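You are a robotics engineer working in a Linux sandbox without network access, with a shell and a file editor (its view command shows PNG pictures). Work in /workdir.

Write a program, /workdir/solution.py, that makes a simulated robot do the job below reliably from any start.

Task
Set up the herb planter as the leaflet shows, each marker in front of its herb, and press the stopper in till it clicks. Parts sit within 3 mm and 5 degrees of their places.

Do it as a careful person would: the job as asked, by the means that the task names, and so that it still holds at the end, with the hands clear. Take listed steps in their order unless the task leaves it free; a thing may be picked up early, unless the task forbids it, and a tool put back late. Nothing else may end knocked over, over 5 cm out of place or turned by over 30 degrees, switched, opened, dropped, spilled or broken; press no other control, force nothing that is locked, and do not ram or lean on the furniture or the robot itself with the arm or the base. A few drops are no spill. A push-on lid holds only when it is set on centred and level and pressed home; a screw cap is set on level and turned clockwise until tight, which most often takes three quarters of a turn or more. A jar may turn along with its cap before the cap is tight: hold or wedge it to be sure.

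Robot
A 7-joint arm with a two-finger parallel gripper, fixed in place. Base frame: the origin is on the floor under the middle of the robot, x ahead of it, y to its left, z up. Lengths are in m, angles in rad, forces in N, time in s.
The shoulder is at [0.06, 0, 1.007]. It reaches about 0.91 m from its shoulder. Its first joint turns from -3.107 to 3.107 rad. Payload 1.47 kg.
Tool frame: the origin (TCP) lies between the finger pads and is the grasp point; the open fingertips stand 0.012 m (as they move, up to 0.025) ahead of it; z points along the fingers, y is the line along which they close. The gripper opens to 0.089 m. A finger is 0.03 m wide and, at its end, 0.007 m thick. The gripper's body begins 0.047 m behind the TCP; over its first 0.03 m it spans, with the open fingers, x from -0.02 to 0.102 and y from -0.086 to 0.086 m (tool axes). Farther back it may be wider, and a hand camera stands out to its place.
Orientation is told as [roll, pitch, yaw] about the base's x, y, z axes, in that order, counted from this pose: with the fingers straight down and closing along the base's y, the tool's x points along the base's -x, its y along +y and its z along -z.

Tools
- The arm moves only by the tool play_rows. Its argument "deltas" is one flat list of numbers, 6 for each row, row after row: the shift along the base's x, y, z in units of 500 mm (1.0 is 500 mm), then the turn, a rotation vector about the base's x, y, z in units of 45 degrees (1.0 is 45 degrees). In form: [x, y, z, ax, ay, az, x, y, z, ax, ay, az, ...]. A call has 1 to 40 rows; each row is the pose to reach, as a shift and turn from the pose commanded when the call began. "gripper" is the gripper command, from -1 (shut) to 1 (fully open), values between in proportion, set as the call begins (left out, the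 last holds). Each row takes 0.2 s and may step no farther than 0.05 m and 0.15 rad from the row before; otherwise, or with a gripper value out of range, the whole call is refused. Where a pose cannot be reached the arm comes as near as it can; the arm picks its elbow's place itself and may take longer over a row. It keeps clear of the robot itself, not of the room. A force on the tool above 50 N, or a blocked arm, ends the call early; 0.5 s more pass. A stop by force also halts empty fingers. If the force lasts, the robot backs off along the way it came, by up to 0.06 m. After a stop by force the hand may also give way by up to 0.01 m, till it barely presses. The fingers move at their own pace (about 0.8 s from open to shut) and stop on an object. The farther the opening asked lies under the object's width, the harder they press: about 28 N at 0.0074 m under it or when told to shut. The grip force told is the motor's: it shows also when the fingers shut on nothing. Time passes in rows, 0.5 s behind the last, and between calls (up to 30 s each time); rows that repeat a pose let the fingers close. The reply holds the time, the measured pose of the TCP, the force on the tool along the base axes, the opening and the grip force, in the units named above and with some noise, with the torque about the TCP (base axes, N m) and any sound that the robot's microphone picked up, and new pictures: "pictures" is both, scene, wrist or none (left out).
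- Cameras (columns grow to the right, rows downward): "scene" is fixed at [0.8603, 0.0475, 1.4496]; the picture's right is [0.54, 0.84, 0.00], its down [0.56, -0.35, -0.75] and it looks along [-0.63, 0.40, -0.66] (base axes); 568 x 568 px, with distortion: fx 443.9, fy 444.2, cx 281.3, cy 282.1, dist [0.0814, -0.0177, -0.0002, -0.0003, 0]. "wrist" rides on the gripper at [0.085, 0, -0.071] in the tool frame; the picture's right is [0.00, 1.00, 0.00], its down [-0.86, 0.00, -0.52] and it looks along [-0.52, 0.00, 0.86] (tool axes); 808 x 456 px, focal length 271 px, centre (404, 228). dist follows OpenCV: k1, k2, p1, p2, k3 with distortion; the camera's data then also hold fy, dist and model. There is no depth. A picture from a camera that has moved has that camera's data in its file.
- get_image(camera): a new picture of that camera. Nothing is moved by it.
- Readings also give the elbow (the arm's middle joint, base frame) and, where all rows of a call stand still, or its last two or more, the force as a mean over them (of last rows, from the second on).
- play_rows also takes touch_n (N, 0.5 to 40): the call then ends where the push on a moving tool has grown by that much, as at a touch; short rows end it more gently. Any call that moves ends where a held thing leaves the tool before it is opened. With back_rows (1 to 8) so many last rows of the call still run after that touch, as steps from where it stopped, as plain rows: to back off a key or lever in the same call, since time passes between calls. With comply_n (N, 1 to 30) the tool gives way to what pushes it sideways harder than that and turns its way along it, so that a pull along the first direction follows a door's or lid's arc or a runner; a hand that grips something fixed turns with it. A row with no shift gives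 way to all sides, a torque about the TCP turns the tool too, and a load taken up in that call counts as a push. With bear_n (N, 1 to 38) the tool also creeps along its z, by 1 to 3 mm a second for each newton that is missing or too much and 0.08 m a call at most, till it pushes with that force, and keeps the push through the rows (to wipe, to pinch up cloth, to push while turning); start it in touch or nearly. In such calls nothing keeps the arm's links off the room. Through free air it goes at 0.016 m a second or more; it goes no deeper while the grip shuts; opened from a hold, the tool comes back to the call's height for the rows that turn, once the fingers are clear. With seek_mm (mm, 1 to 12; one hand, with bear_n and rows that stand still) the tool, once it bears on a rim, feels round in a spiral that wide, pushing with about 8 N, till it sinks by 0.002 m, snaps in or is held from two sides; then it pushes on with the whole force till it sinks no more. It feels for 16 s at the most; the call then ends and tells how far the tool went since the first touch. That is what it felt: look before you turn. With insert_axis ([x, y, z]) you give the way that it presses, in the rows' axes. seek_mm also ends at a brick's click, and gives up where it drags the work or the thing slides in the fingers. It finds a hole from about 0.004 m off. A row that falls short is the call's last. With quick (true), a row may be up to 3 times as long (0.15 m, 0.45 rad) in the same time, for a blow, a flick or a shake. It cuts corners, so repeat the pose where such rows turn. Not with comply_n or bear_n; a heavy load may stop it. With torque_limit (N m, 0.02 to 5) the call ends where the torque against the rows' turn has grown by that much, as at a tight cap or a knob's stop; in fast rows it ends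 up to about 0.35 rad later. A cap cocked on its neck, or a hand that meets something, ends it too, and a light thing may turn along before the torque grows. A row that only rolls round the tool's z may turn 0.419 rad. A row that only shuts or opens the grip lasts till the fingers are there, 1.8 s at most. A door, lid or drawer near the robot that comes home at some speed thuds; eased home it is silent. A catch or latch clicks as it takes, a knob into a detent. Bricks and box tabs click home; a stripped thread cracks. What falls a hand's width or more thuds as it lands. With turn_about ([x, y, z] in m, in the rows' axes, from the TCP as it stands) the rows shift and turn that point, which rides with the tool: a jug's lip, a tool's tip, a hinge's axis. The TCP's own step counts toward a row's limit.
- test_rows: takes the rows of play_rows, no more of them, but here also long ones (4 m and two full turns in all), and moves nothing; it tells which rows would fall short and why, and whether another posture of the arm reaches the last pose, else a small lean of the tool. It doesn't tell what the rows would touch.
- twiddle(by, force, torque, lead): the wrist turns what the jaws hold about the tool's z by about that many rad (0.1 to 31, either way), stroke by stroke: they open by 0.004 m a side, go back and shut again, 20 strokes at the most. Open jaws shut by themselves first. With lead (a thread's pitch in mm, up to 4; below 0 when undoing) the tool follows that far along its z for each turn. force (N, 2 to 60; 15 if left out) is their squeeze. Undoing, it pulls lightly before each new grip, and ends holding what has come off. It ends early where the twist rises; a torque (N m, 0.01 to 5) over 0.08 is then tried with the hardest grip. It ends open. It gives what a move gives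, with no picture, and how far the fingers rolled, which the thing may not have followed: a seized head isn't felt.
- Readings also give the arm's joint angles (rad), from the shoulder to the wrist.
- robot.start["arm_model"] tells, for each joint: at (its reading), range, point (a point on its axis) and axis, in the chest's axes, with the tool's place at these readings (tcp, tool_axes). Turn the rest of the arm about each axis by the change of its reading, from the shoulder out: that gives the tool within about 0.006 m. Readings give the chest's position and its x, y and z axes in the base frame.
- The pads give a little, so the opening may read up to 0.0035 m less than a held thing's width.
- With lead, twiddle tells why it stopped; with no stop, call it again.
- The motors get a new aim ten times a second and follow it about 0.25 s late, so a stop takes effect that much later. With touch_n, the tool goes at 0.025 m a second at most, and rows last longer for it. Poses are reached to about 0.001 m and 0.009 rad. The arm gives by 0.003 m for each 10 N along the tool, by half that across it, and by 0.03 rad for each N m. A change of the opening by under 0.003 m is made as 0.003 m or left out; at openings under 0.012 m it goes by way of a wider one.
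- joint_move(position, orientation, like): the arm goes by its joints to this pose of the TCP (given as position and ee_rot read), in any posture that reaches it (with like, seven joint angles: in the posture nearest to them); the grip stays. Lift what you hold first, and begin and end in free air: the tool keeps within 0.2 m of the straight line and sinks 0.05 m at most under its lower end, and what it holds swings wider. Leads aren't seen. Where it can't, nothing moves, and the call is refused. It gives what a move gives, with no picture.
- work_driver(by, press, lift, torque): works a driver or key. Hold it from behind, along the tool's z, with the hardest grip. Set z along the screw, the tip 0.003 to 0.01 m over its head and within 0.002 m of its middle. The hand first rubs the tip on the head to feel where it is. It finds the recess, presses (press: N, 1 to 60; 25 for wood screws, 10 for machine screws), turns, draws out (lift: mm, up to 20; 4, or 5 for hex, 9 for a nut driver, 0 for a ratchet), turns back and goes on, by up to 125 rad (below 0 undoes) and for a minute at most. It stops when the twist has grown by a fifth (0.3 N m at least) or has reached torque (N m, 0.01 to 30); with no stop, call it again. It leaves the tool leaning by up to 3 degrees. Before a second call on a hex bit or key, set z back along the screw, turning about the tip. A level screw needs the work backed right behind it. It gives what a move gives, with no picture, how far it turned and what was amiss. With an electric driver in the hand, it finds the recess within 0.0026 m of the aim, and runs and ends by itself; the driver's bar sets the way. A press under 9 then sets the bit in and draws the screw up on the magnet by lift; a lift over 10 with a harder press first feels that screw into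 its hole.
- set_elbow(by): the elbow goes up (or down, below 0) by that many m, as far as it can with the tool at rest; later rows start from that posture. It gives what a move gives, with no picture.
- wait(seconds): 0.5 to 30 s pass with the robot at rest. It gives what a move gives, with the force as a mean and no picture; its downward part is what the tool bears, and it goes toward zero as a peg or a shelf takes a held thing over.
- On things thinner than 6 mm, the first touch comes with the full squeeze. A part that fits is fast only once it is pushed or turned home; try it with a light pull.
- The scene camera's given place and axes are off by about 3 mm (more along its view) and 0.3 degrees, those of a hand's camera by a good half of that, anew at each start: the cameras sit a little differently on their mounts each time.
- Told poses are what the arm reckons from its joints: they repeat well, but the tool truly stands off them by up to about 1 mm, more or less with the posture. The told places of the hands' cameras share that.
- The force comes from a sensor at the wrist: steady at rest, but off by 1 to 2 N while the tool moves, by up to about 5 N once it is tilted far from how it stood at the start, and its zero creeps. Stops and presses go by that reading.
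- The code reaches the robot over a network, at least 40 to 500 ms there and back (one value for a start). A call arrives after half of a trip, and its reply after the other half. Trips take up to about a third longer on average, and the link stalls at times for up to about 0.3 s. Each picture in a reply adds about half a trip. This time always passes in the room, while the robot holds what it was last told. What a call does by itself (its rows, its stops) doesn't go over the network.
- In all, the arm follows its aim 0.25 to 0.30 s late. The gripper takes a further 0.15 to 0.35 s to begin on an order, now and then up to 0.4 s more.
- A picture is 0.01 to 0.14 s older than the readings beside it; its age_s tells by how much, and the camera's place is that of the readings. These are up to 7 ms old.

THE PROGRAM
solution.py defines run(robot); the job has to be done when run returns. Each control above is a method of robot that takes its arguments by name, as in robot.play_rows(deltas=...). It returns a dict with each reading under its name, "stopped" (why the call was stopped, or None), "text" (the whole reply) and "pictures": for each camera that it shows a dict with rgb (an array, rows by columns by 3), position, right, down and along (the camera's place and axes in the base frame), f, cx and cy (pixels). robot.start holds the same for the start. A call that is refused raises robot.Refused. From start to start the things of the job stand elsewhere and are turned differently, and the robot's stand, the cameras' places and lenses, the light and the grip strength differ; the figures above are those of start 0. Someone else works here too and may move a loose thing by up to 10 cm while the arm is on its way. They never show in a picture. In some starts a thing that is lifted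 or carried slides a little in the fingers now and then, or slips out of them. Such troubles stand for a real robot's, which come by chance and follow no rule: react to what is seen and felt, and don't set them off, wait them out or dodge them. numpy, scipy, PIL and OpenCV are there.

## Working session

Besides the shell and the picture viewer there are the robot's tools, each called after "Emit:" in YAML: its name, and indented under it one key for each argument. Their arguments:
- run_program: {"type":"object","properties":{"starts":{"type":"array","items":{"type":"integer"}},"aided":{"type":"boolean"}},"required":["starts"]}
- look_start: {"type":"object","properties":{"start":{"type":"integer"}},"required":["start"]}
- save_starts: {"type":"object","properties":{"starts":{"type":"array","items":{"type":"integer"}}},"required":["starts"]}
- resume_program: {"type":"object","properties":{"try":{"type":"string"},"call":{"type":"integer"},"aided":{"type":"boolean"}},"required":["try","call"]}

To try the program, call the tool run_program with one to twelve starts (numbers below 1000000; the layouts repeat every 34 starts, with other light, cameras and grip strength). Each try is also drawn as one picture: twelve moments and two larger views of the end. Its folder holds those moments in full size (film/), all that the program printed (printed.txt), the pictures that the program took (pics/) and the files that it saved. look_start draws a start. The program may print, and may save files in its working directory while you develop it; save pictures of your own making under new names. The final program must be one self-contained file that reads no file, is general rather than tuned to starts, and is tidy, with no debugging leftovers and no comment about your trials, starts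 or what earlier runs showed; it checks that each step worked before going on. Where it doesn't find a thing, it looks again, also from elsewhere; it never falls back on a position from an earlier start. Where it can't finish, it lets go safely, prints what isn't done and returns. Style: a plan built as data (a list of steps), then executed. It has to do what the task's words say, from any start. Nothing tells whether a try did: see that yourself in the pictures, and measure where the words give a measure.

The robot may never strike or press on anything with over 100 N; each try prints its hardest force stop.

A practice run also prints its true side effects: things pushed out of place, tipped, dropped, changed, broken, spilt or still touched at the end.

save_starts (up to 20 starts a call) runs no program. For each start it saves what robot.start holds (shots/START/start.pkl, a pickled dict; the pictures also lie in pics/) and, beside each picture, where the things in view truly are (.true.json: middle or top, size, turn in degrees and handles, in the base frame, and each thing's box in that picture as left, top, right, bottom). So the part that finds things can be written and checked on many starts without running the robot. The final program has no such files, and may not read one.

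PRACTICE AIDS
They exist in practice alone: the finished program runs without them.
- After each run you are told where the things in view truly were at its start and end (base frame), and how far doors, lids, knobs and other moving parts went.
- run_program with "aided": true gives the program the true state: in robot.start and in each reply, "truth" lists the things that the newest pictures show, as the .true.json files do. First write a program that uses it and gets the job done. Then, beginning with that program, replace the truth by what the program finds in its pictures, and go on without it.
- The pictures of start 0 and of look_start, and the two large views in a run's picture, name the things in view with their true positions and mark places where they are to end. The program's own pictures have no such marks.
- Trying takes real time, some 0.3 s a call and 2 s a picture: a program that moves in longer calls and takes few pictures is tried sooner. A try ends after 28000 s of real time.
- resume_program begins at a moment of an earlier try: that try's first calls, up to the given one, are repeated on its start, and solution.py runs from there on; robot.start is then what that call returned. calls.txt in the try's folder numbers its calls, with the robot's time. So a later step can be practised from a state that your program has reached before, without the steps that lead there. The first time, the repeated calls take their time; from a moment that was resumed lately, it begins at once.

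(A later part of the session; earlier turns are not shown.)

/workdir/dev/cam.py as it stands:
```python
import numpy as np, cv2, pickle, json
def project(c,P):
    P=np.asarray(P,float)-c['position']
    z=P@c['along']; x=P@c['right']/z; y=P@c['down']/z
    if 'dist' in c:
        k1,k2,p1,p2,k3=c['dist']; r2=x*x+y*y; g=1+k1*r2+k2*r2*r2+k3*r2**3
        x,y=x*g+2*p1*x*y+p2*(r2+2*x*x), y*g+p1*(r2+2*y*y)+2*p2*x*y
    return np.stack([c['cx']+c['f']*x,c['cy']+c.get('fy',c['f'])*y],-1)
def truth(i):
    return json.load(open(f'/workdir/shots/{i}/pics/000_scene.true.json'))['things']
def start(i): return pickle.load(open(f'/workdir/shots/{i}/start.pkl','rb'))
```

```bash
cd /workdir; head -75 runs/005_start2/printed.txt | cut -c1-260
```

```text
<class 'list'>
deck1 [0.371 0.338 0.845] [0.3711, 0.3376, 0.8455] [1.267, 0.607, -0.684, 1.703, 0.524, 1.531, -3.019]
deck2 [0.364 0.305 0.845] [0.3633, 0.3046, 0.8457] [1.403, 0.286, -0.892, 2.206, 0.817, 1.145, -2.436]
deck3 [0.338 0.292 0.845] [0.3377, 0.2918, 0.8457] [1.503, -0.188, -0.796, 2.683, 0.883, 0.38, -1.717]
deck4 [0.313 0.3   0.845] [0.3128, 0.3005, 0.8449] [1.267, -0.127, -0.119, 2.782, 1.316, -0.159, -1.082]
deck5 [0.3   0.324 0.845] [0.3003, 0.324, 0.845] [1.264, 0.253, 0.113, 2.293, 2.164, -0.667, -1.07]
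deck6 [0.308 0.351 0.845] [0.3081, 0.3504, 0.8456] [1.199, 0.661, 0.112, 1.665, 2.513, -1.145, -0.801]
deck7 [0.333 0.364 0.845] [0.3329, 0.3638, 0.8448] [1.045, 1.068, 0.086, 0.96, 2.787, -1.593, -0.475]
deck8 [0.39  0.284 0.936] [0.3902, 0.2841, 0.9366] [0.461, 0.433, 0.356, 1.583, 2.974, -1.15, -1.602]
deck9 [0.405 0.336 0.936] [0.4053, 0.336, 0.9359] [0.405, 0.674, 0.649, 1.312, 2.737, -1.29, -2.192]
deck10 [0.381 0.381 0.936] [0.3816, 0.3814, 0.9362] [0.469, 0.778, 0.792, 1.21, 2.606, -1.358, -2.796]
deck11 [0.333 0.398 0.936] [0.3328, 0.3976, 0.9359] [0.291, 1.108, 1.529, 1.407, 2.032, -1.606, -3.06]
deck12 [0.283 0.373 0.936] [0.3276, 0.395, 0.9355] [0.265, 1.169, 1.62, 1.463, 1.963, -1.648, -3.061]
deck13 [0.269 0.309 0.936] [0.3258, 0.3932, 0.935] [0.258, 1.168, 1.621, 1.478, 1.965, -1.646, -3.067]
pl1 [0.499 0.479 0.887] [0.3272, 0.3932, 0.9341] [0.258, 1.169, 1.62, 1.477, 1.963, -1.644, -3.07]
pl2 [0.492 0.446 0.887] [0.3198, 0.3606, 0.9336] [0.148, 0.899, 1.426, 1.625, 2.232, -1.424, -2.187]
pl3 [0.466 0.433 0.887] [0.2941, 0.3478, 0.9343] [0.145, 0.707, 1.302, 1.717, 2.426, -1.292, -1.424]
pl4 [0.441 0.441 0.887] [0.2691, 0.3558, 0.9343] [0.264, 0.579, 1.136, 1.723, 2.578, -1.22, -0.742]
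pl5 [0.428 0.465 0.887] [0.2562, 0.3793, 0.9347] [0.459, 0.552, 0.934, 1.632, 2.677, -1.211, -0.037]
pl6 [0.436 0.492 0.887] [0.264, 0.4066, 0.9339] [0.641, 0.59, 0.724, 1.477, 2.751, -1.232, 0.688]
pl7 [0.51  0.431 0.961] [0.3383, 0.3461, 1.0087] [-0.031, 0.791, 1.248, 1.361, 2.887, -1.381, 0.367]
pl8 [0.523 0.476 0.961] [0.345, 0.3673, 1.0091] [0.403, 0.866, 0.775, 0.93, 3.053, -1.658, -0.103]
pl9 [0.461 0.529 0.961] [0.3436, 0.3668, 1.0089] [0.393, 0.86, 0.782, 0.946, 3.054, -1.649, -0.113]
pl10 [0.418 0.507 0.961] [0.3437, 0.3664, 1.0091] [0.394, 0.862, 0.784, 0.941, 3.051, -1.655, -0.119]
pl11 [0.406 0.453 0.961] [0.3432, 0.3652, 1.01] [0.387, 0.855, 0.785, 0.953, 3.053, -1.651, -0.12]
float1 [0.522 0.12  0.874] [0.4582, 0.0314, 0.9164] [-1.253, 1.312, 1.553, 1.763, 2.721, -1.148, 0.705]
float2 [0.498 0.189 0.899] [0.4338, 0.0998, 0.9419] [-1.203, 0.686, 1.696, 2.053, 2.621, -0.925, 1.045]
float3 [0.43  0.16  0.919] [0.3659, 0.0707, 0.9614] [-1.237, 0.899, 1.92, 2.152, 2.473, -1.255, 0.11]
stop1 [0.514 0.208 0.855] [0.4509, 0.1196, 0.898] [-1.033, 1.297, 1.489, 1.765, 2.744, -1.082, 0.668]
stop2 [0.479 0.272 0.864] [0.4153, 0.1834, 0.9065] [-0.897, 0.648, 1.546, 2.065, 2.63, -0.817, 1.044]
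stop3 [0.417 0.232 0.884] [0.3525, 0.1427, 0.9266] [-0.969, 0.929, 1.841, 2.192, 2.388, -1.182, 0.195]
STOP time: 87.2
position: [0.6168, 0.0107, 0.9342]
ee_rot: [0.77, 0.269, -0.45]
force: [0.1, -0.2, 0.9]
ft_torque: [-0.06, 0.02, 0.0]
gripper_width: 0.0888
grasp_force: 0.1
joint angles: [-0.684, 1.244, 1.264, 0.862, 2.8, -1.346, 0.586]
elbow: [0.311, -0.1398, 1.0861]
out of reach, approached as far as the arm can: row 4 (row 4: joint 6 at its end (1 is at the shoulder); short by 0.009 m and 0.035 rad)
joints allow a turn about the tool's z of: [2.443, -4.014]
the wrist leant on something, up to 32 N
chest position: [-0.0001, 0.0, 1.007]
chest axes: [[1.0, 0.0, 0.0], [0.0, 1.0, 0.0], [0.0, 0.0, 1.0]]
hardest press of base, trunk or arm so far: 32 N
stops so far: 1
stopped in row 4: the arm was blocked; the commanded pose is now the measured one
neck1 [0.69  0.076 0.855] [0.6168, 0.0107, 0.9342] [-0.684, 1.244, 1.264, 0.862, 2.8, -1.346, 0.586]
neck2 [0.678 0.148 0.867] [0.6464, 0.1025, 0.8824] [-0.25, 1.093, 0.942, 0.859, 2.527, -1.218, 1.403]
neck3 [0.606 0.13  0.887] [0.5743, 0.0847, 0.9019] [-0.77, 0.527, 1.107, 1.848, 2.608, -0.565, 1.508]
mark1 [0.656 0.138 0.855] [0.6232, 0.0933, 0.8128] [-0.654, 1.169, 1.169, 1.347, 2.499, -0.855, 2.525]
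mark2 [0.636 0.208 0.877] [0.6028, 0.1634, 0.8339] [0.059, 0.716, 0.553, 1.539, 2.316, -0.778, 3.067]
mark3 [0.566 0.182 0.897] [0.5331, 0.1373, 0.854] [-0.716, 0.513, 1.143, 2.051, 2.449, -0.419, 1.686]
cup1 [0.326 0.794 0.855] [0.3723, 0.5636, 0.898] [0.771, 1.339, 1.595, 0.545, 1.73, -1.408, 2.393]
cup2 [0.256 0.814 0.881] [0.3029, 0.583, 0.9239] [0.939, 1.182, 1.257, 1.031, 1.424, -1.504, 2.885]
cup3 [0.24  0.741 0.901] [0.2873, 0.5099, 0.9439] [-0.054, 1.161, 1.759, 2.199, 1.286, -0.925, 2.168]
ros1 [0.387 0.628 0.887] [0.4334, 0.3966, 0.9301] [-0.007, 0.941, 1.396, 1.487, 2.194, -1.107, 2.613]
ros2 [0.321 0.658 0.906] [0.3669, 0.4272, 0.949] [0.691, 0.469, 0.738, 1.773, 2.028, -1.019, 3.056]
ros3 [0.295 0.589 0.926] [0.341, 0.3576, 0.9682] [-1.091, 0.497, 2.103, 2.354, 2.468, -0.253, 1.339]
bas1 [0.184 0.67  0.887] [0.2303, 0.4391, 0.9302] [0.147, 0.543, 1.312, 1.85, 2.567, -0.824, 2.566]
bas2 [0.112 0.68  0.906] [0.1582, 0.4484, 0.949] [1.756, 0.237, -0.009, 1.97, 2.32, -0.88, 3.067]
bas3 [0.107 0.606 0.926] [0.1539, 0.3751, 0.968] [0.976, -0.548, 0.564, 2.639, 2.714, -0.119, 2.124]
thy1 [0.099 0.579 0.887] [0.1667, 0.3707, 0.9291] [0.087, 0.164, 1.258, 2.056, 3.004, -0.801, 2.4]
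thy2 [0.026 0.579 0.906] [0.1305, 0.371, 0.9419] [2.96, 0.168, -1.215, 2.178, 2.581, -0.826, 3.058]
thy3 [0.031 0.505 0.926] [0.1356, 0.2971, 0.961] [2.21, -1.016, -0.419, 2.915, 1.995, -0.654, 2.325]
```

```bash
cd /workdir; python3 -c "
import cv2,pickle,numpy as np
ims=[pickle.load(open(f'runs/005_start2/{n}.pkl','rb'))['pictures']['wrist']['rgb'][:,:,::-1] for n in ['deck1','deck4','deck8','deck10']]
cv2.imwrite('tmp/a.png',np.vstack([np.hstack(ims[:2]),np.hstack(ims[2:])]))
"
```

```text
(no output)
```

View /workdir/tmp/a.png

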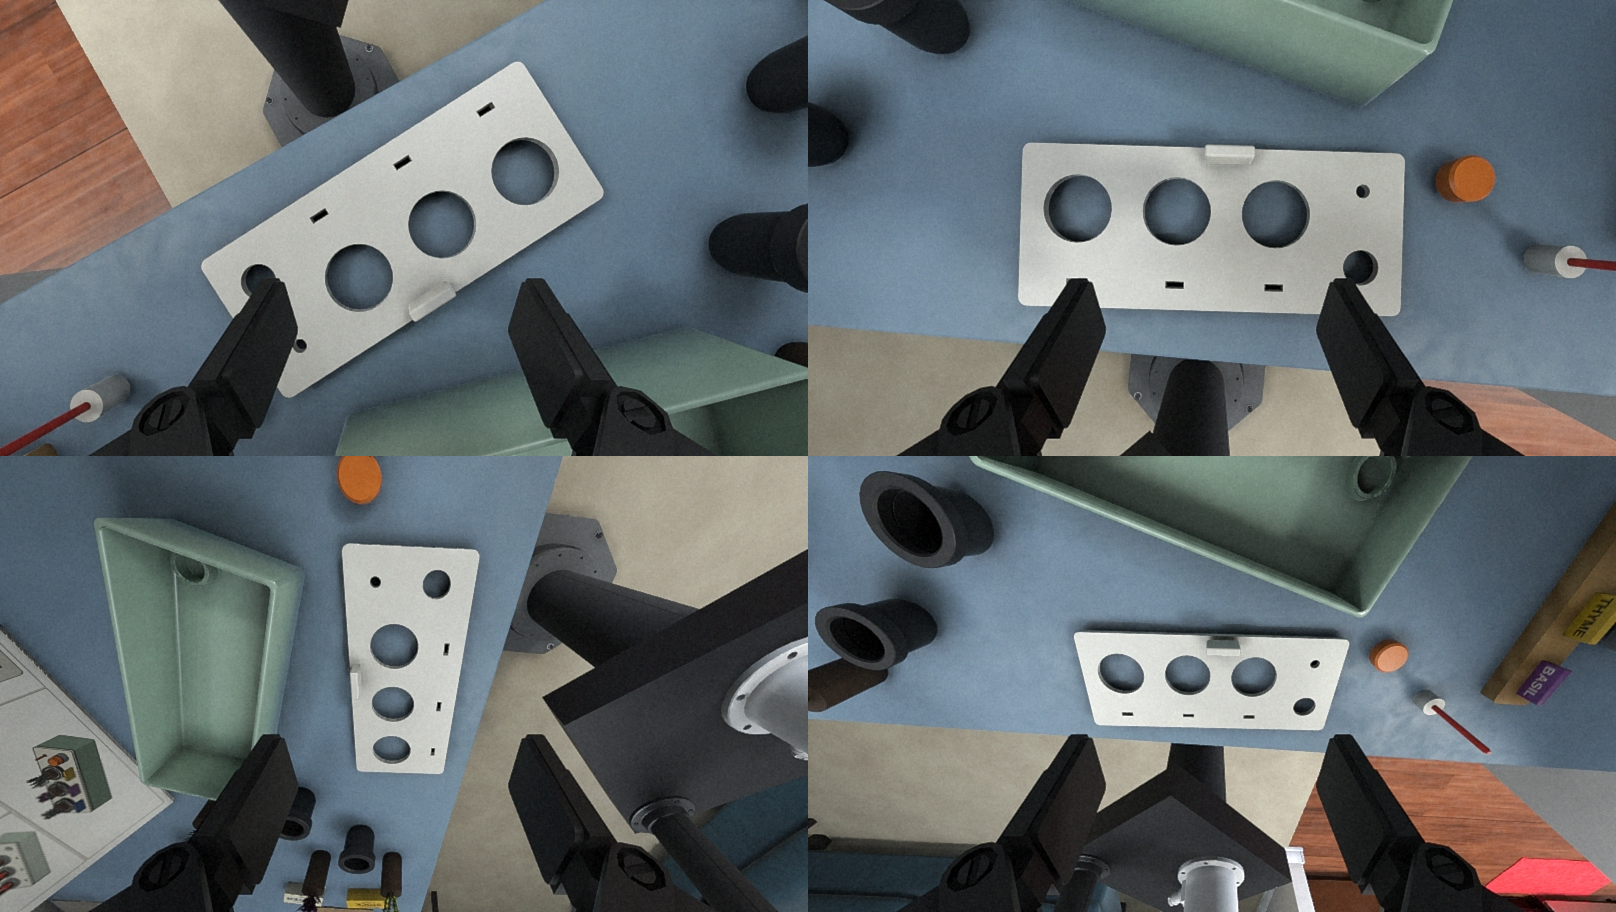

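```bash
cd /workdir; python3 - <<'E'
import sys; sys.path.insert(0,'/workdir/dev')
from cam import *
for i in range(34):
    T=truth(i)
    o=[]
    for t in T:
        r=np.hypot(t['centre'][0]-0.06,t['centre'][1])
        if t['name'] in('leaflet','marker holder','stock carton','butter portion'): continue
        if r>0.69 or r<0.33: o.append('%s %.3f'%(t['name'],r))
    pl=T[0]; y=np.radians(pl['yaw']); R=np.array([[np.cos(y),-np.sin(y)],[np.sin(y),np.cos(y)]])
    c=np.array(pl['centre'][:2])-[0.06,0]
    print(i,'pl max r %.3f'%max(np.linalg.norm(c+R@np.array(q)) for q in ([.11,.03],[.11,-.03],[-.095,0],[-.095,-.04])),'rel %d'%((pl['yaw']-np.degrees(np.arctan2(c[1],c[0]))+180)%360-180),o)
E
```

```text
0 pl max r 0.662 rel -61 ['water level float 0.700', 'rosemary marker 0.793', 'planting cup 0.741', 'basil marker 0.715', 'golden thyme seedling 0.326', 'thyme marker 0.752']
1 pl max r 0.493 rel -79 ['planter deck 0.283', 'rosemary seedling 0.263']
2 pl max r 0.657 rel -109 ['planting cup 0.837', 'rosemary seedling 0.707']
3 pl max r 0.665 rel -40 ['rosemary marker 0.769', 'basil marker 0.706', 'thyme marker 0.734', 'filler stopper 0.801']
4 pl max r 0.656 rel -90 ['planting cup 0.806']
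5 pl max r 0.511 rel -99 ['planter deck 0.295', 'planting cup 0.314', 'planting cup 0.727']
6 pl max r 0.666 rel -78 ['planting cup 0.829', 'golden thyme seedling 0.695', 'filler neck 0.701']
7 pl max r 0.554 rel -94 ['filler stopper 0.698']
8 pl max r 0.551 rel -100 ['planting cup 0.839']
9 pl max r 0.679 rel -79 ['planting cup 0.718', 'planting cup 0.768']
10 pl max r 0.584 rel -73 ['planter deck 0.326']
11 pl max r 0.630 rel -86 ['rosemary seedling 0.715']
12 pl max r 0.653 rel -93 ['rosemary marker 0.783', 'planting cup 0.709', 'planting cup 0.787', 'golden thyme seedling 0.696', 'thyme marker 0.730']
13 pl max r 0.585 rel -108 ['planting cup 0.810']
14 pl max r 0.561 rel -90 []
15 pl max r 0.561 rel -102 ['purple basil seedling 0.692']
16 pl max r 0.632 rel 79 ['rosemary seedling 0.694', 'purple basil seedling 0.819', 'planting cup 0.828']
17 pl max r 0.532 rel -114 ['water level float 0.260', 'planter deck 0.325', 'planting cup 0.698', 'planting cup 0.780']
18 pl max r 0.629 rel -76 []
19 pl max r 0.665 rel -96 ['planting cup 0.787', 'planting cup 0.702', 'filler neck 0.715']
20 pl max r 0.628 rel -96 ['rosemary seedling 0.724', 'planting cup 0.797']
21 pl max r 0.591 rel -86 ['planting cup 0.750']
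22 pl max r 0.595 rel -103 ['rosemary marker 0.695', 'purple basil seedling 0.794', 'planting cup 0.699', 'golden thyme seedling 0.718']
23 pl max r 0.552 rel -100 ['water level float 0.301', 'planting cup 0.716']
24 pl max r 0.626 rel -75 ['rosemary marker 0.692', 'filler neck 0.693', 'filler stopper 0.715']
25 pl max r 0.658 rel -137 ['planting cup 0.818', 'planting cup 0.737']
26 pl max r 0.499 rel -101 ['water level float 0.202', 'rosemary seedling 0.711', 'basil marker 0.304', 'filler stopper 0.318']
27 pl max r 0.510 rel -111 ['water level float 0.278', 'planter deck 0.256', 'planting cup 0.694']
28 pl max r 0.655 rel -90 ['rosemary marker 0.731', 'purple basil seedling 0.798', 'filler stopper 0.696']
29 pl max r 0.495 rel -82 ['water level float 0.239', 'planter deck 0.292']
30 pl max r 0.746 rel 111 ['rosemary marker 0.750', 'filler stopper 0.756']
31 pl max r 0.588 rel -107 ['planting cup 0.733']
32 pl max r 0.502 rel -85 ['planter deck 0.310']
33 pl max r 0.666 rel -116 ['purple basil seedling 0.699', 'planting cup 0.753', 'golden thyme seedling 0.717', 'filler stopper 0.727']
```

```bash
cd /workdir; cat > dev/base.py <<'E'
import numpy as np, cv2, pickle
from scipy.spatial.transform import Rotation as Rot
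R0=np.diag([-1.,1,-1])
def rot(v): return Rot.from_rotvec(v).as_matrix()
def rotvec(R): return Rot.from_matrix(R).as_rotvec()
def Rof(e): return Rot.from_euler('xyz',e).as_matrix()@R0
def Ryaw(y,tilt=0): return Rot.from_euler('z',y).as_matrix()@Rot.from_euler('y',tilt).as_matrix()@R0
def wrap(a): return (a+np.pi)%(2*np.pi)-np.pi
class Kin:
    def __init__(s,start):
        m=start['arm_model']; o=np.array(start['chest position'])
        s.q0=np.array(m['at']); s.lim=np.array(m['range']); s.pt=np.array(m['point'])+o
        s.ax=np.array(m['axis']); s.ax/=np.linalg.norm(s.ax,axis=1)[:,None]
        s.tcp=np.array(m['tcp'])+o; s.R=np.array(m['tool_axes']).T
    def fk(s,q):
        Rs=rot(s.ax*(q-s.q0)[:,None]); R=np.eye(3); t=np.zeros(3); P=[];A=[]
        for i in range(7):
            P.append(R@s.pt[i]+t); A.append(R@s.ax[i])
            t=t+R@(s.pt[i]-Rs[i]@s.pt[i]); R=R@Rs[i]
        return R@s.tcp+t,R@s.R,np.array(P),np.array(A)
    def ik(s,p,R):
        az=np.arctan2(p[1],p[0]-s.pt[0][0]); yaw=np.arctan2(-R[0,1],R[1,1])
        q=np.array([az,0.3,0,1.7,0,1.1,wrap(az-yaw-np.pi)]); free=[0,1,3,4,5,6]
        for it in range(40):
            t,Rc,P,A=s.fk(q); e=np.r_[p-t,0.3*rotvec(R@Rc.T)]
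            if np.linalg.norm(e)<2e-4: return q
            J=np.vstack([np.cross(A,t-P).T,0.3*A.T])[:,free]
            d=np.linalg.solve(J.T@J+1e-4*np.eye(6),J.T@e); q[free]+=d*min(1,0.4/np.abs(d).max())
        return None
class Arm:
    def __init__(s,robot):
        s.r=robot; s.k=Kin(robot.start); s.take(robot.start)
    def take(s,r):
        s.last=r; s.p=np.array(r['position'],float); s.R=Rof(r['ee_rot']); s.q=np.array(r['joint angles']); return r
    def rows(s,poses,**kw):
        rows=[np.r_[(p-s.p)/0.5,rotvec(R@s.R.T)/(np.pi/4)] for p,R in poses]
        r=s.take(s.r.play_rows(deltas=[float(x) for x in np.concatenate(rows)],**kw))
        if r['stopped'] and 'touch_n' not in kw: print('STOP',r['text'])
        return r
    def go(s,p=None,R=None,step=0.04,astep=0.14,hold=0,**kw):
        p=s.p if p is None else np.array(p,float); R=s.R if R is None else R
        d=p-s.p; w=rotvec(R@s.R.T)
        n=max(1,int(np.ceil(max(np.linalg.norm(d)/step,np.linalg.norm(w)/astep))))
        P=[(s.p+d*k/n,rot(w*k/n)@s.R) for k in range(1,n+1)]
        r=s.rows(P+[P[-1]]*hold,**kw)
        if np.linalg.norm(s.p-p)>0.004 and 'touch_n' not in kw: print('SHORT',p,r['text'])
        return r
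    def jgo(s,p,R):
        p=np.array(p,float); q=s.k.ik(p,R)
        e=Rot.from_matrix(R@R0).as_euler('xyz')
        r=s.take(s.r.joint_move(position=[float(x) for x in p],orientation=[float(x) for x in e],like=[float(x) for x in q]))
        print('jgo',np.round(q,2),np.round(s.q,2),np.round(s.p-p,4),r['time'])
        return r
    def snap(s,name,cam='wrist'):
        r=s.take(s.r.get_image(camera=cam))
        pickle.dump(dict(r),open(name+'.pkl','wb'))
        return r
E
cat dev/base.py > solution.py; cat >> solution.py <<'E'
def run(robot):
    a=Arm(robot)
    T={}
    for t in robot.start['truth']: T.setdefault(t['name'],[]).append(t)
    def c(n,i=0): return np.array(T[n][i]['centre'])
    def azi(d): return np.arctan2(d[1],d[0]-0.06)
    def L(n,d,rel,z,back=0.0,side=0,tilt=0):
        y=azi(d)+np.pi+rel; u=np.array([np.cos(y),np.sin(y),0]); v=np.array([-u[1],u[0],0])
        p=np.array([d[0],d[1],z])-u*back+v*side
        if a.k.ik(p,Ryaw(y,tilt)) is None: print('no ik',n); return
        a.go(p,Ryaw(y,tilt)); a.snap(n); print(n,np.round(a.p-p,4),np.round(rotvec(a.R@Ryaw(y,tilt).T),4),a.q,np.round(a.k.ik(p,Ryaw(y,tilt)),2))
    d=c('green herb planter')
    a.jgo([0.4,0.25,1.0],Ryaw(azi(d)+np.pi))
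    L('pl1',d,0,0.93); L('pl2',d,1.3,0.95,-0.03); L('pl3',d,0,0.88,-0.04); L('pl4',d,-1.8,0.95,-0.03)
    y=np.radians(-60); s=d+0.11*np.array([np.cos(y),np.sin(y),0])+0.02*np.array([-np.sin(y),np.cos(y),0])
    L('pl5',s,-1.6,0.85,-0.05); L('pl6',s,0,0.85,-0.05); L('pl7',s,1.5,0.85,-0.05)
    for n,key,i,z in (('float','water level float',0,0.86),('stop','filler stopper',0,0.8),('neck','filler neck',0,0.8),('mark','basil marker',0,0.81),('cup','planting cup',1,0.82),('bas','purple basil seedling',0,0.87),('thy','golden thyme seedling',0,0.87)):
        d=c(key,i)
        a.go([a.p[0],a.p[1],0.92]); L(n+'0',d,0,0.92)
        L(n+'1',d,0,max(z,0.87 if n in('stop','cup') else z),-0.06)
        L(n+'2',d,0,z,0)
        a.go([a.p[0],a.p[1],0.88])
        L(n+'3',d,1.5,0.88,0.0)
        L(n+'4',d,1.5,z,0.0)
        if n in ('float','neck','mark'): L(n+'5',d,1.5,z,0.06)
        a.go([a.p[0],a.p[1],0.88])
        L(n+'6',d,-1.5,0.88,0.04)
E
```

```text
(no output)
```

Emit:
run_program:
  starts: [2]
  aided: true

```text
start 2: the program crashed; ended at 5 s after 3 calls; force stops 0; side effects: none; picture: runs/006_start2/film.png
truly, at the start (base frame, m): green herb planter middle [0.464, 0.469, 0.772], turned -60.0 degrees; water level float middle [0.51, 0.154, 0.784], turned -23.0 degrees; planter deck middle [0.336, 0.328, 0.757], turned -42.0 degrees; planting cup middle [0.291, 0.804, 0.766], turned -36.0 degrees; rosemary seedling middle [0.354, 0.643, 0.791], turned -114.0 degrees; rosemary marker middle [0.693, 0.22, 0.762], turned 45.0 degrees; planting cup middle [0.155, 0.569, 0.766], turned -141.0 degrees; purple basil seedling middle [0.148, 0.675, 0.791], turned 36.0 degrees; basil marker middle [0.599, 0.127, 0.762], turned 45.0 degrees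; planting cup middle [0.279, 0.574, 0.766], turned 127.0 degrees; golden thyme seedling middle [0.063, 0.579, 0.791], turned -3.0 degrees; thyme marker middle [0.646, 0.173, 0.762], turned 45.0 degrees; filler neck middle [0.684, 0.112, 0.752], turned -144.0 degrees; filler stopper middle [0.497, 0.24, 0.749], turned 40.0 degrees; marker holder middle [0.646, 0.173, 0.749], turned -45.0 degrees
truly, at the end (base frame, m): green herb planter middle [0.464, 0.469, 0.772], turned -60.0 degrees; water level float middle [0.51, 0.154, 0.784], turned -23.0 degrees; planter deck middle [0.336, 0.328, 0.757], turned -42.0 degrees; planting cup middle [0.291, 0.804, 0.766], turned -36.0 degrees; rosemary seedling middle [0.354, 0.643, 0.791], turned -114.0 degrees; rosemary marker middle [0.693, 0.22, 0.762], turned 45.0 degrees; planting cup middle [0.155, 0.569, 0.766], turned -141.0 degrees; purple basil seedling middle [0.148, 0.675, 0.791], turned 36.0 degrees; basil marker middle [0.599, 0.127, 0.762], turned 45.0 degrees; planting cup middle [0.279, 0.574, 0.766], turned 127.0 degrees; golden thyme seedling middle [0.063, 0.579, 0.791], turned -3.0 degrees; thyme marker middle [0.646, 0.173, 0.762], turned 45.0 degrees; filler neck middle [0.684, 0.112, 0.752], turned -144.0 degrees; filler stopper middle [0.497, 0.24, 0.749], turned 40.0 degrees; leaflet middle [0.625, 0.717, 0.873], turned -28.0 degrees; marker holder middle [0.646, 0.173, 0.749], turned -45.0 degrees
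jgo [ 0.63 -0.18  0.    2.14  0.    1.18 -0.23] [ 0.68 -0.18 -0.04  2.13 -0.01  1.18 -0.22] [-0.0004  0.0002  0.0001] 3.3
Traceback (most recent call last):
  File "solution.py", line 71, in run
    L('pl1',d,0,0.93); L('pl2',d,1.3,0.95,-0.03); L('pl3',d,0,0.88,-0.04); L('pl4',d,-1.8,0.95,-0.03)
    ~^^^^^^^^^^^^^^^^
  File "solution.py", line 68, in L
    a.go(p,Ryaw(y,tilt)); a.snap(n); print(n,np.round(a.p-p,4),np.round(rotvec(a.R@Ryaw(y,tilt).T),4),a.q,np.round(a.k.ik(p,Ryaw(y,tilt)),2))
                          ~~~~~~^^^
  File "solution.py", line 55, in snap
    r=s.take(s.r.get_image(camera=cam))
  File "solution.py", line 34, in take
    s.last=r; s.p=np.array(r['position'],float); s.R=Rof(r['ee_rot']); s.q=np.array(r['joint angles']); return r
                           ~^^^^^^^^^^^^
KeyError: 'position'
```

```bash
cd /workdir; sed -i "s/r=s.take(s.r.get_image(camera=cam))/r=s.r.get_image(camera=cam); r=dict(r,arm={k:v for k,v in s.last.items() if k!='pictures'})/" dev/base.py solution.py; python3 -c "
import pickle
r=pickle.load(open('runs/005_start2/deck1.pkl','rb')); print(r.keys(), r['text'])"
```

```text
dict_keys(['stopped', 'text', 'taken', 'truth', 'pictures']) taken
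```

Emit:
run_program:
  starts: [2]
  aided: true

```text
start 2: the program ran to its end; ended at 157 s after 126 calls; force stops 0; side effects: none; picture: runs/007_start2/film.png
truly, at the start (base frame, m): green herb planter middle [0.464, 0.469, 0.772], turned -60.0 degrees; water level float middle [0.51, 0.154, 0.784], turned -23.0 degrees; planter deck middle [0.336, 0.328, 0.757], turned -42.0 degrees; planting cup middle [0.291, 0.804, 0.766], turned -36.0 degrees; rosemary seedling middle [0.354, 0.643, 0.791], turned -114.0 degrees; rosemary marker middle [0.693, 0.22, 0.762], turned 45.0 degrees; planting cup middle [0.155, 0.569, 0.766], turned -141.0 degrees; purple basil seedling middle [0.148, 0.675, 0.791], turned 36.0 degrees; basil marker middle [0.599, 0.127, 0.762], turned 45.0 degrees; planting cup middle [0.279, 0.574, 0.766], turned 127.0 degrees; golden thyme seedling middle [0.063, 0.579, 0.791], turned -3.0 degrees; thyme marker middle [0.646, 0.173, 0.762], turned 45.0 degrees; filler neck middle [0.684, 0.112, 0.752], turned -144.0 degrees; filler stopper middle [0.497, 0.24, 0.749], turned 40.0 degrees; marker holder middle [0.646, 0.173, 0.749], turned -45.0 degrees
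truly, at the end (base frame, m): green herb planter middle [0.464, 0.469, 0.772], turned -60.0 degrees; water level float middle [0.51, 0.154, 0.784], turned -23.0 degrees; planter deck middle [0.336, 0.328, 0.757], turned -42.0 degrees; planting cup middle [0.291, 0.804, 0.766], turned -36.0 degrees; planting cup middle [0.155, 0.569, 0.766], turned -141.0 degrees; purple basil seedling middle [0.148, 0.675, 0.791], turned 36.0 degrees; basil marker middle [0.599, 0.127, 0.762], turned 45.0 degrees; golden thyme seedling middle [0.063, 0.579, 0.791], turned -3.0 degrees; thyme marker middle [0.646, 0.173, 0.762], turned 45.0 degrees; filler neck middle [0.684, 0.112, 0.752], turned -144.0 degrees; filler stopper middle [0.497, 0.24, 0.749], turned 40.0 degrees; stock carton middle [-0.014, 0.707, 0.751], turned 50.0 degrees; butter portion middle [0.081, 0.795, 0.751], turned 35.0 degrees; brown mailer right inner wall middle [-0.055, 0.823, 0.741], turned to 0.0 degrees (shut 90.0, open 0.0); brown mailer right wall top middle [-0.08, 0.847, 0.741], turned to 0.0 degrees (shut 90.0, open 0.0); brown mailer right outer wall middle [-0.104, 0.872, 0.741], turned to 0.0 degrees (shut 90.0, open 0.0)
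truly, parts that move: brown mailer right inner wall turns from 90 (shut) to 0 (open) degrees: 0 at the start, 0 to 0 on the way, 0 at the end; brown mailer right wall top turns from 90 (shut) to 0 (open) degrees: 0 at the start, 0 to 0 on the way, 0 at the end; brown mailer right outer wall turns from 90 (shut) to 0 (open) degrees: 0 at the start, 0 to 0 on the way, 0 at the end
01] [ 0.0043  0.0013 -0.0058] [ 1.028  0.288  0.401  1.995 -0.143  0.881  0.106] [ 1.41  0.27  0.    2.    0.    0.88 -0.  ]
cup2 [-0.0002  0.0004 -0.0008] [-0.0049  0.0008  0.0032] [ 1.129  0.555  0.321  1.752 -0.218  0.874  0.138] [ 1.41  0.52  0.    1.77  0.    0.85 -0.  ]
cup3 [-0.0002 -0.0005 -0.0011] [ 0.0012 -0.0034 -0.0018] [ 0.895  0.515  0.611  1.709 -0.342  1.025 -1.278] [ 1.41  0.44  0.    1.71  0.    0.99 -1.5 ]
cup4 [0.0007 0.0001 0.001 ] [-0.0042  0.0041  0.0062] [ 0.916  0.609  0.574  1.744 -0.4    0.913 -1.251] [ 1.41  0.52  0.    1.77  0.    0.85 -1.5 ]
cup6 [-0.0004  0.0002  0.    ] [ 0.0005  0.005  -0.005 ] [ 1.26   0.456  0.089  1.688 -0.04   1.     1.463] [1.34 0.45 0.   1.69 0.   1.   1.43]
bas0 [-0.0005 -0.0001  0.0003] [0.0042 0.0015 0.0024] [ 1.267  0.86   0.344  0.946 -0.262  1.368  0.106] [ 1.44  0.84  0.    0.94  0.    1.36 -0.  ]
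bas1 [ 0.0006  0.0005 -0.0002] [ 0.003  -0.0004 -0.0016] [ 1.162  0.63   0.368  1.487 -0.244  1.066  0.143] [ 1.44  0.6   0.    1.49  0.    1.05 -0.  ]
bas2 [-0.0001 -0.0002  0.0012] [-0.005   0.0007 -0.0016] [ 1.257  0.888  0.339  1.037 -0.274  1.262  0.12 ] [ 1.44  0.86  0.    1.06  0.    1.23 -0.  ]
bas3 [ 0.0002 -0.0002 -0.0003] [0.0006 0.0029 0.0014] [ 1.138  0.925  0.578  1.023 -0.466  1.309 -1.302] [ 1.44  0.85  0.    1.04  0.    1.25 -1.5 ]
bas4 [-0.0004  0.0001  0.0018] [ 0.0006  0.0029 -0.0016] [ 1.136  0.932  0.574  1.033 -0.468  1.292 -1.297] [ 1.44  0.86  0.    1.06  0.    1.23 -1.5 ]
bas6 [-0.0006  0.0002  0.0003] [ 0.0023  0.0049 -0.0078] [ 1.342  0.876  0.073  0.997 -0.052  1.269  1.471] [1.38 0.88 0.   1.   0.   1.27 1.44]
thy0 [0.0003 0.0002 0.0022] [ 0.002 -0.005 -0.002] [ 1.222  0.431  0.417  1.641 -0.197  1.11   0.129] [ 1.57  0.4   0.    1.65  0.    1.09 -0.  ]
thy1 [0.0002 0.0002 0.0001] [0.002 0.002 0.007] [ 1.159  0.298  0.435  1.988 -0.157  0.887  0.105] [ 1.57  0.27  0.    1.99  0.    0.88 -0.  ]
thy2 [-0.0003 -0.0005  0.0001] [-0.003 -0.002 -0.002] [ 1.222  0.494  0.408  1.705 -0.229  0.993  0.15 ] [ 1.57  0.46  0.    1.71  0.    0.97 -0.  ]
thy3 [0.0005 0.0005 0.0002] [-0.0023 -0.0038  0.002 ] [ 1.035  0.538  0.644  1.684 -0.367  1.045 -1.271] [ 1.57  0.45  0.    1.7   0.    0.99 -1.5 ]
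thy4 [-0.0006  0.0002  0.0009] [0.0004 0.005  0.001 ] [ 1.031  0.548  0.642  1.7   -0.368  1.018 -1.265] [ 1.57  0.46  0.    1.71  0.    0.97 -1.5 ]
thy6 [0.0002 0.0003 0.0006] [-0.002  -0.0001 -0.003 ] [ 1.372  0.466  0.148  1.676 -0.079  1.009  1.484] [1.5  0.46 0.   1.68 0.   1.   1.43]
```

```bash
cd /workdir; cat > dev/sheet.py <<'E'
import sys,cv2,pickle,numpy as np
sys.path.insert(0,'/workdir/dev')
from cam import project
def pic(run,n): return pickle.load(open(f'/workdir/runs/{run}/{n}.pkl','rb'))['pictures']['wrist']
def crop(c,P,half=0.04,size=330,gain=1):
    uv=project(c,P); d=(np.array(P)-c['position'])@c['along']; h=half*c['f']/d*1.1
    M=np.array([[size/2/h,0,size/2-uv[0]*size/2/h],[0,size/2/h,size/2-uv[1]*size/2/h]])
    return np.clip(cv2.warpAffine(c['rgb'][:,:,::-1],M,(size,size),flags=cv2.INTER_CUBIC).astype(float)*gain,0,255).astype(np.uint8)
def grid(ims,n,out='/workdir/tmp/a.png'):
    ims=list(ims)
    while len(ims)%n: ims.append(ims[0]*0)
    cv2.imwrite(out,np.vstack([np.hstack(ims[r:r+n]) for r in range(0,len(ims),n)]))
E
head -32 runs/007_start2/printed.txt | cut -c1-200; python3 - <<'E'
import sys; sys.path.insert(0,'/workdir/dev')
from sheet import *
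r='007_start2'
o=[]
for n,P,h,g,ks in (('float',[.51,.154,.78],.055,1,'01256'),('stop',[.497,.24,.75],.028,1,'01246'),('neck',[.684,.112,.752],.028,1.3,'01245'),('mark',[.599,.127,.765],.035,1.3,'01245'),('cup',[.155,.569,.766],.045,2.5,'01246')):
    for k in ks:
        try: o.append(crop(pic(r,n+k),P,h,330,g))
        except Exception as e: o.append(np.zeros((330,330,3),np.uint8))
grid(o,5)
E
```

```text
jgo [ 0.63 -0.18  0.    2.14  0.    1.18 -0.23] [ 0.68 -0.18 -0.04  2.13 -0.01  1.18 -0.22] [-0.0004  0.0002  0.0001] 3.3
pl1 [0.001  0.0002 0.    ] [0.0013 0.0015 0.0009] [ 0.806  0.546  0.07   1.4   -0.037  1.197  0.019] [0.86 0.54 0.   1.41 0.   1.19 0.  ]
pl2 [-0.0005 -0.0007  0.0001] [ 0.0036 -0.     -0.0021] [ 0.597  0.511  0.288  1.419 -0.145  1.23  -1.26 ] [ 0.81  0.5   0.    1.41  0.    1.23 -1.35]
pl3 [0.0004 0.0005 0.0001] [ 0.0026  0.003  -0.0031] [ 0.77   0.45   0.105  1.698 -0.049  0.997  0.033] [ 0.86  0.45  0.    1.7   0.    0.99 -0.  ]
pl4 [-0.0005 -0.0005 -0.0005] [-0.0016 -0.0012 -0.0023] [ 1.016  0.564 -0.155  1.321  0.086  1.262  1.801] [0.91 0.56 0.   1.32 0.   1.26 1.85]
pl5 [ 0.0002 -0.0001  0.0002] [-0.0012  0.0016  0.0022] [ 0.888  0.613 -0.166  1.536  0.112  1.004  1.613] [0.76 0.6  0.   1.54 0.   1.   1.68]
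pl6 [-0.0004 -0.0002  0.0003] [-0.0018 -0.0041  0.0094] [ 0.62   0.429  0.068  1.82  -0.04   0.892  0.019] [0.68 0.43 0.   1.82 0.   0.89 0.  ]
pl7 [ 0.0004  0.0009 -0.0007] [-0.0058 -0.0004 -0.0016] [ 0.354  0.616  0.311  1.559 -0.216  1.004 -1.449] [ 0.6   0.59  0.    1.57  0.    0.98 -1.58]
float0 [ 0.0006 -0.0002  0.0007] [ 0.0042 -0.006   0.0019] [ 0.264  0.066  0.066  2.103 -0.003  0.965  0.   ] [0.33 0.07 0.   2.1  0.   0.97 0.  ]
float1 [0.0003 0.0001 0.0002] [-0.0048  0.0047 -0.0051] [ 0.264 -0.016  0.068  2.393 -0.005  0.77   0.009] [ 0.33 -0.02  0.    2.4   0.    0.76  0.  ]
float2 [ 0.0002  0.0004 -0.0007] [ 0.0029 -0.0022  0.0039] [ 0.262  0.161  0.07   2.176 -0.014  0.801  0.007] [0.33 0.16 0.   2.17 0.   0.81 0.  ]
float3 [-0.0001  0.      0.0001] [ 0.001  -0.0039  0.0009] [ 0.166  0.126  0.169  2.157 -0.028  0.857 -1.48 ] [ 0.33  0.13  0.    2.15  0.    0.86 -1.5 ]
float4 [0.0005 0.0002 0.0006] [-0.0046  0.0019 -0.0021] [ 0.168  0.166  0.168  2.168 -0.042  0.813 -1.466] [ 0.33  0.16  0.    2.17  0.    0.81 -1.5 ]
float5 [-0.0008 -0.0002 -0.0012] [ 0.0034  0.003  -0.0011] [ 0.241  0.188  0.218  2.147 -0.051  0.813 -1.339] [ 0.45  0.18  0.    2.14  0.    0.81 -1.38]
float6 [ 0.0002 -0.0003  0.0001] [ 0.0029  0.0034 -0.0033] [ 0.3    0.141 -0.058  2.133  0.016  0.869  1.407] [0.25 0.14 0.   2.13 0.   0.87 1.42]
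stop0 [-0.0001 -0.0003 -0.0006] [-0.0053 -0.0007  0.0024] [ 0.363  0.145  0.147  2.007 -0.031  0.993  0.021] [0.5  0.14 0.   2.01 0.   0.99 0.  ]
stop1 [-0.0004 -0.0002  0.0002] [ 0.0016 -0.0071 -0.0006] [ 0.354  0.026  0.148  2.313 -0.007  0.796  0.007] [0.5  0.03 0.   2.3  0.   0.81 0.  ]
stop2 [0.0012 0.0002 0.0002] [ 0.0025  0.0037 -0.0016] [ 0.431  0.347  0.07   2.115 -0.033  0.682  0.023] [0.5  0.34 0.   2.12 0.   0.68 0.  ]
stop3 [ 0.0009 -0.0001  0.0002] [-0.0006 -0.0036  0.0014] [ 0.279  0.201  0.232  2.061 -0.061  0.883 -1.457] [ 0.5   0.2   0.    2.06  0.    0.88 -1.5 ]
stop4 [0.0004 0.0004 0.0002] [-0.0018 -0.0008 -0.0016] [ 0.293  0.353  0.215  2.119 -0.119  0.682 -1.414] [ 0.5   0.34  0.    2.12  0.    0.68 -1.5 ]
stop6 [ 0.      0.0003 -0.0002] [ 0.005  -0.0004 -0.0028] [ 0.473  0.208 -0.052  2.047  0.019  0.883  1.408] [0.42 0.21 0.   2.04 0.   0.89 1.42]
neck0 [-0.0001  0.0005  0.0008] [-0.0011 -0.0053  0.002 ] [ 0.192  0.602 -0.019  1.339  0.01   1.196 -0.007] [0.18 0.61 0.   1.33 0.   1.2  0.  ]
neck1 [-0.0005  0.0001 -0.0001] [ 0.  0. -0.] [ 0.192  0.55  -0.016  1.791  0.01   0.801 -0.007] [0.18 0.55 0.   1.79 0.   0.8  0.  ]
neck2 [ 0.0007 -0.0007  0.    ] [-0.0004  0.002  -0.    ] [ 0.187  0.745 -0.014  1.459  0.01   0.941 -0.009] [0.18 0.74 0.   1.47 0.   0.93 0.  ]
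neck3 [ 0.0002 -0.0003  0.    ] [-0.0017 -0.0032 -0.004 ] [-0.009  0.651  0.257  1.398 -0.175  1.11  -1.398] [ 0.18  0.64  0.    1.4   0.    1.11 -1.5 ]
neck4 [-0.0005  0.0007  0.    ] [-0.002  -0.0002  0.005 ] [-0.002  0.754  0.241  1.464 -0.204  0.946 -1.386] [ 0.18  0.74  0.    1.47  0.    0.93 -1.5 ]
neck5 [ 0.0001 -0.0015 -0.0004] [-0.0028 -0.0023 -0.008 ] [ 0.089  0.782  0.246  1.421 -0.213  0.965 -1.281] [ 0.27  0.77  0.    1.42  0.    0.95 -1.41]
neck6 [0.0003 0.0011 0.0001] [ 0.0029 -0.0034  0.0018] [ 0.312  0.67  -0.278  1.37   0.192  1.124  1.332] [0.12 0.66 0.   1.37 0.   1.12 1.44]
mark0 [-0.0003 -0.0002  0.0007] [ 0.0016 -0.0068  0.0042] [ 0.253  0.312 -0.024  1.778  0.009  1.045 -0.01 ] [0.23 0.32 0.   1.77 0.   1.05 0.  ]
mark1 [ 0.0011 -0.0002  0.0006] [ 0.      0.     -0.0068] [ 2.500e-01  3.090e-01 -2.100e-02  2.135e+00  1.000e-02  6.980e-01
 -2.000e-03] [0.23 0.31 0.   2.14 0.   0.69 0.  ]
mark2 [-0.0003  0.     -0.0002] [-0.0007  0.0029  0.0012] [ 0.281  0.475 -0.054  1.88   0.035  0.791 -0.024] [0.23 0.47 0.   1.88 0.   0.79 0.  ]
```

View /workdir/tmp/a.png

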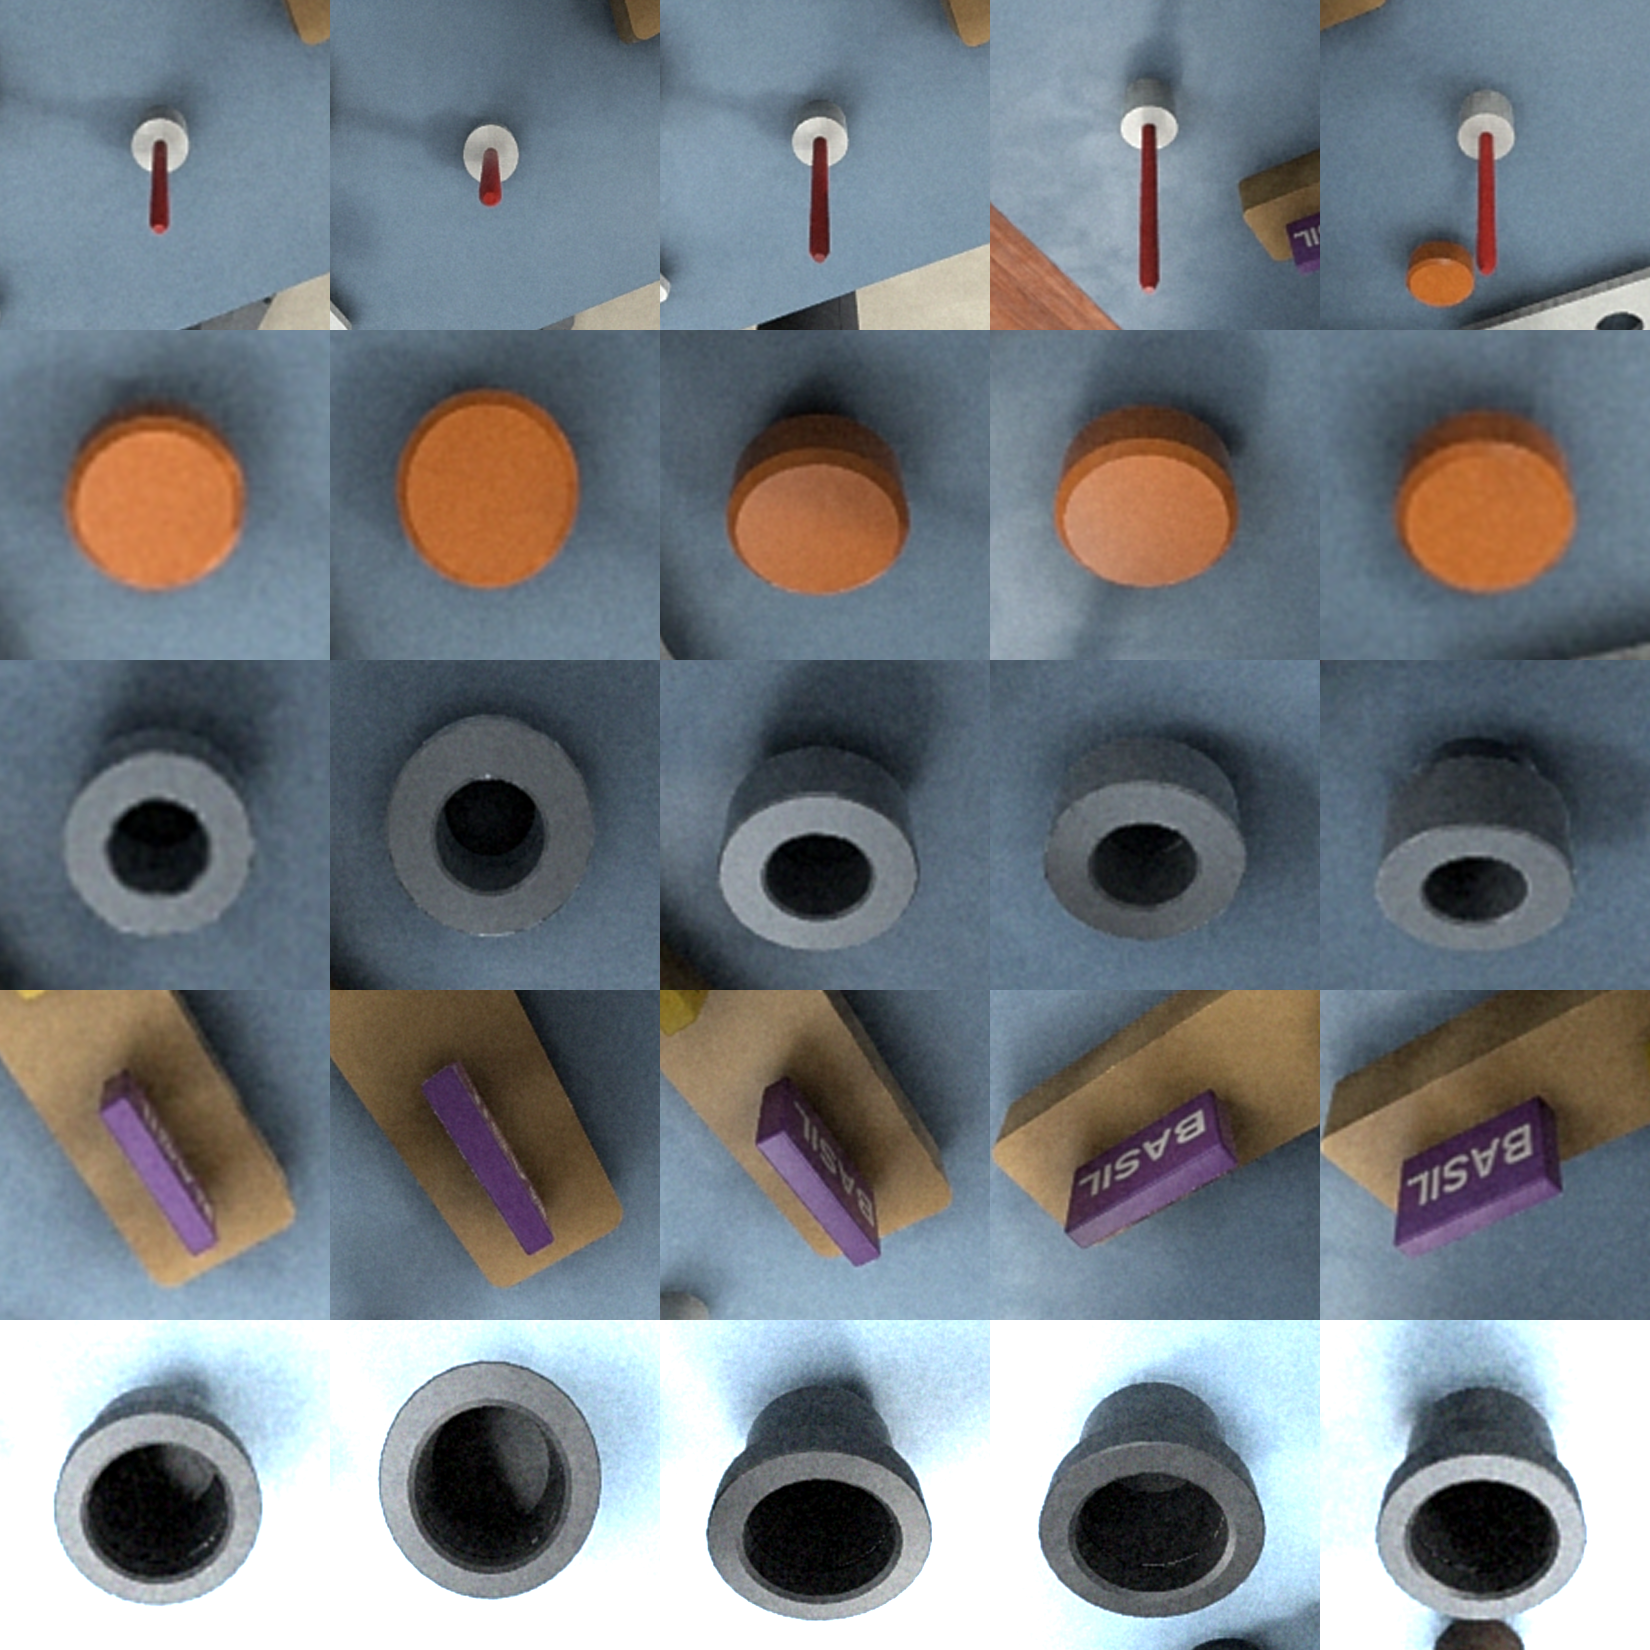

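```bash
cd /workdir; python3 - <<'E'
import sys; sys.path.insert(0,'/workdir/dev')
from sheet import *
r='007_start2'
o=[]
y=np.radians(-60); s=np.array([.464,.469,.75])+0.11*np.array([np.cos(y),np.sin(y),0])+0.02*np.array([-np.sin(y),np.cos(y),0])
for n,P,h,g,ks in (('bas',[.148,.675,.79],.05,1.8,'01246'),('thy',[.063,.579,.79],.05,1.8,'01246'),('pl',s,.04,1.2,'13567')):
    for k in ks:
        try: o.append(crop(pic(r,n+k),P,h,322,g))
        except Exception as e: o.append(np.zeros((322,322,3),np.uint8))
grid(o,5)
a=cv2.imread('/workdir/tmp/a.png'); b=np.hstack([pic(r,'pl1')['rgb'],pic(r,'pl2')['rgb']])[:,:1610,::-1]
cv2.imwrite('/workdir/tmp/a.png',np.vstack([a,b]))
E
```

```text
(no output)
```

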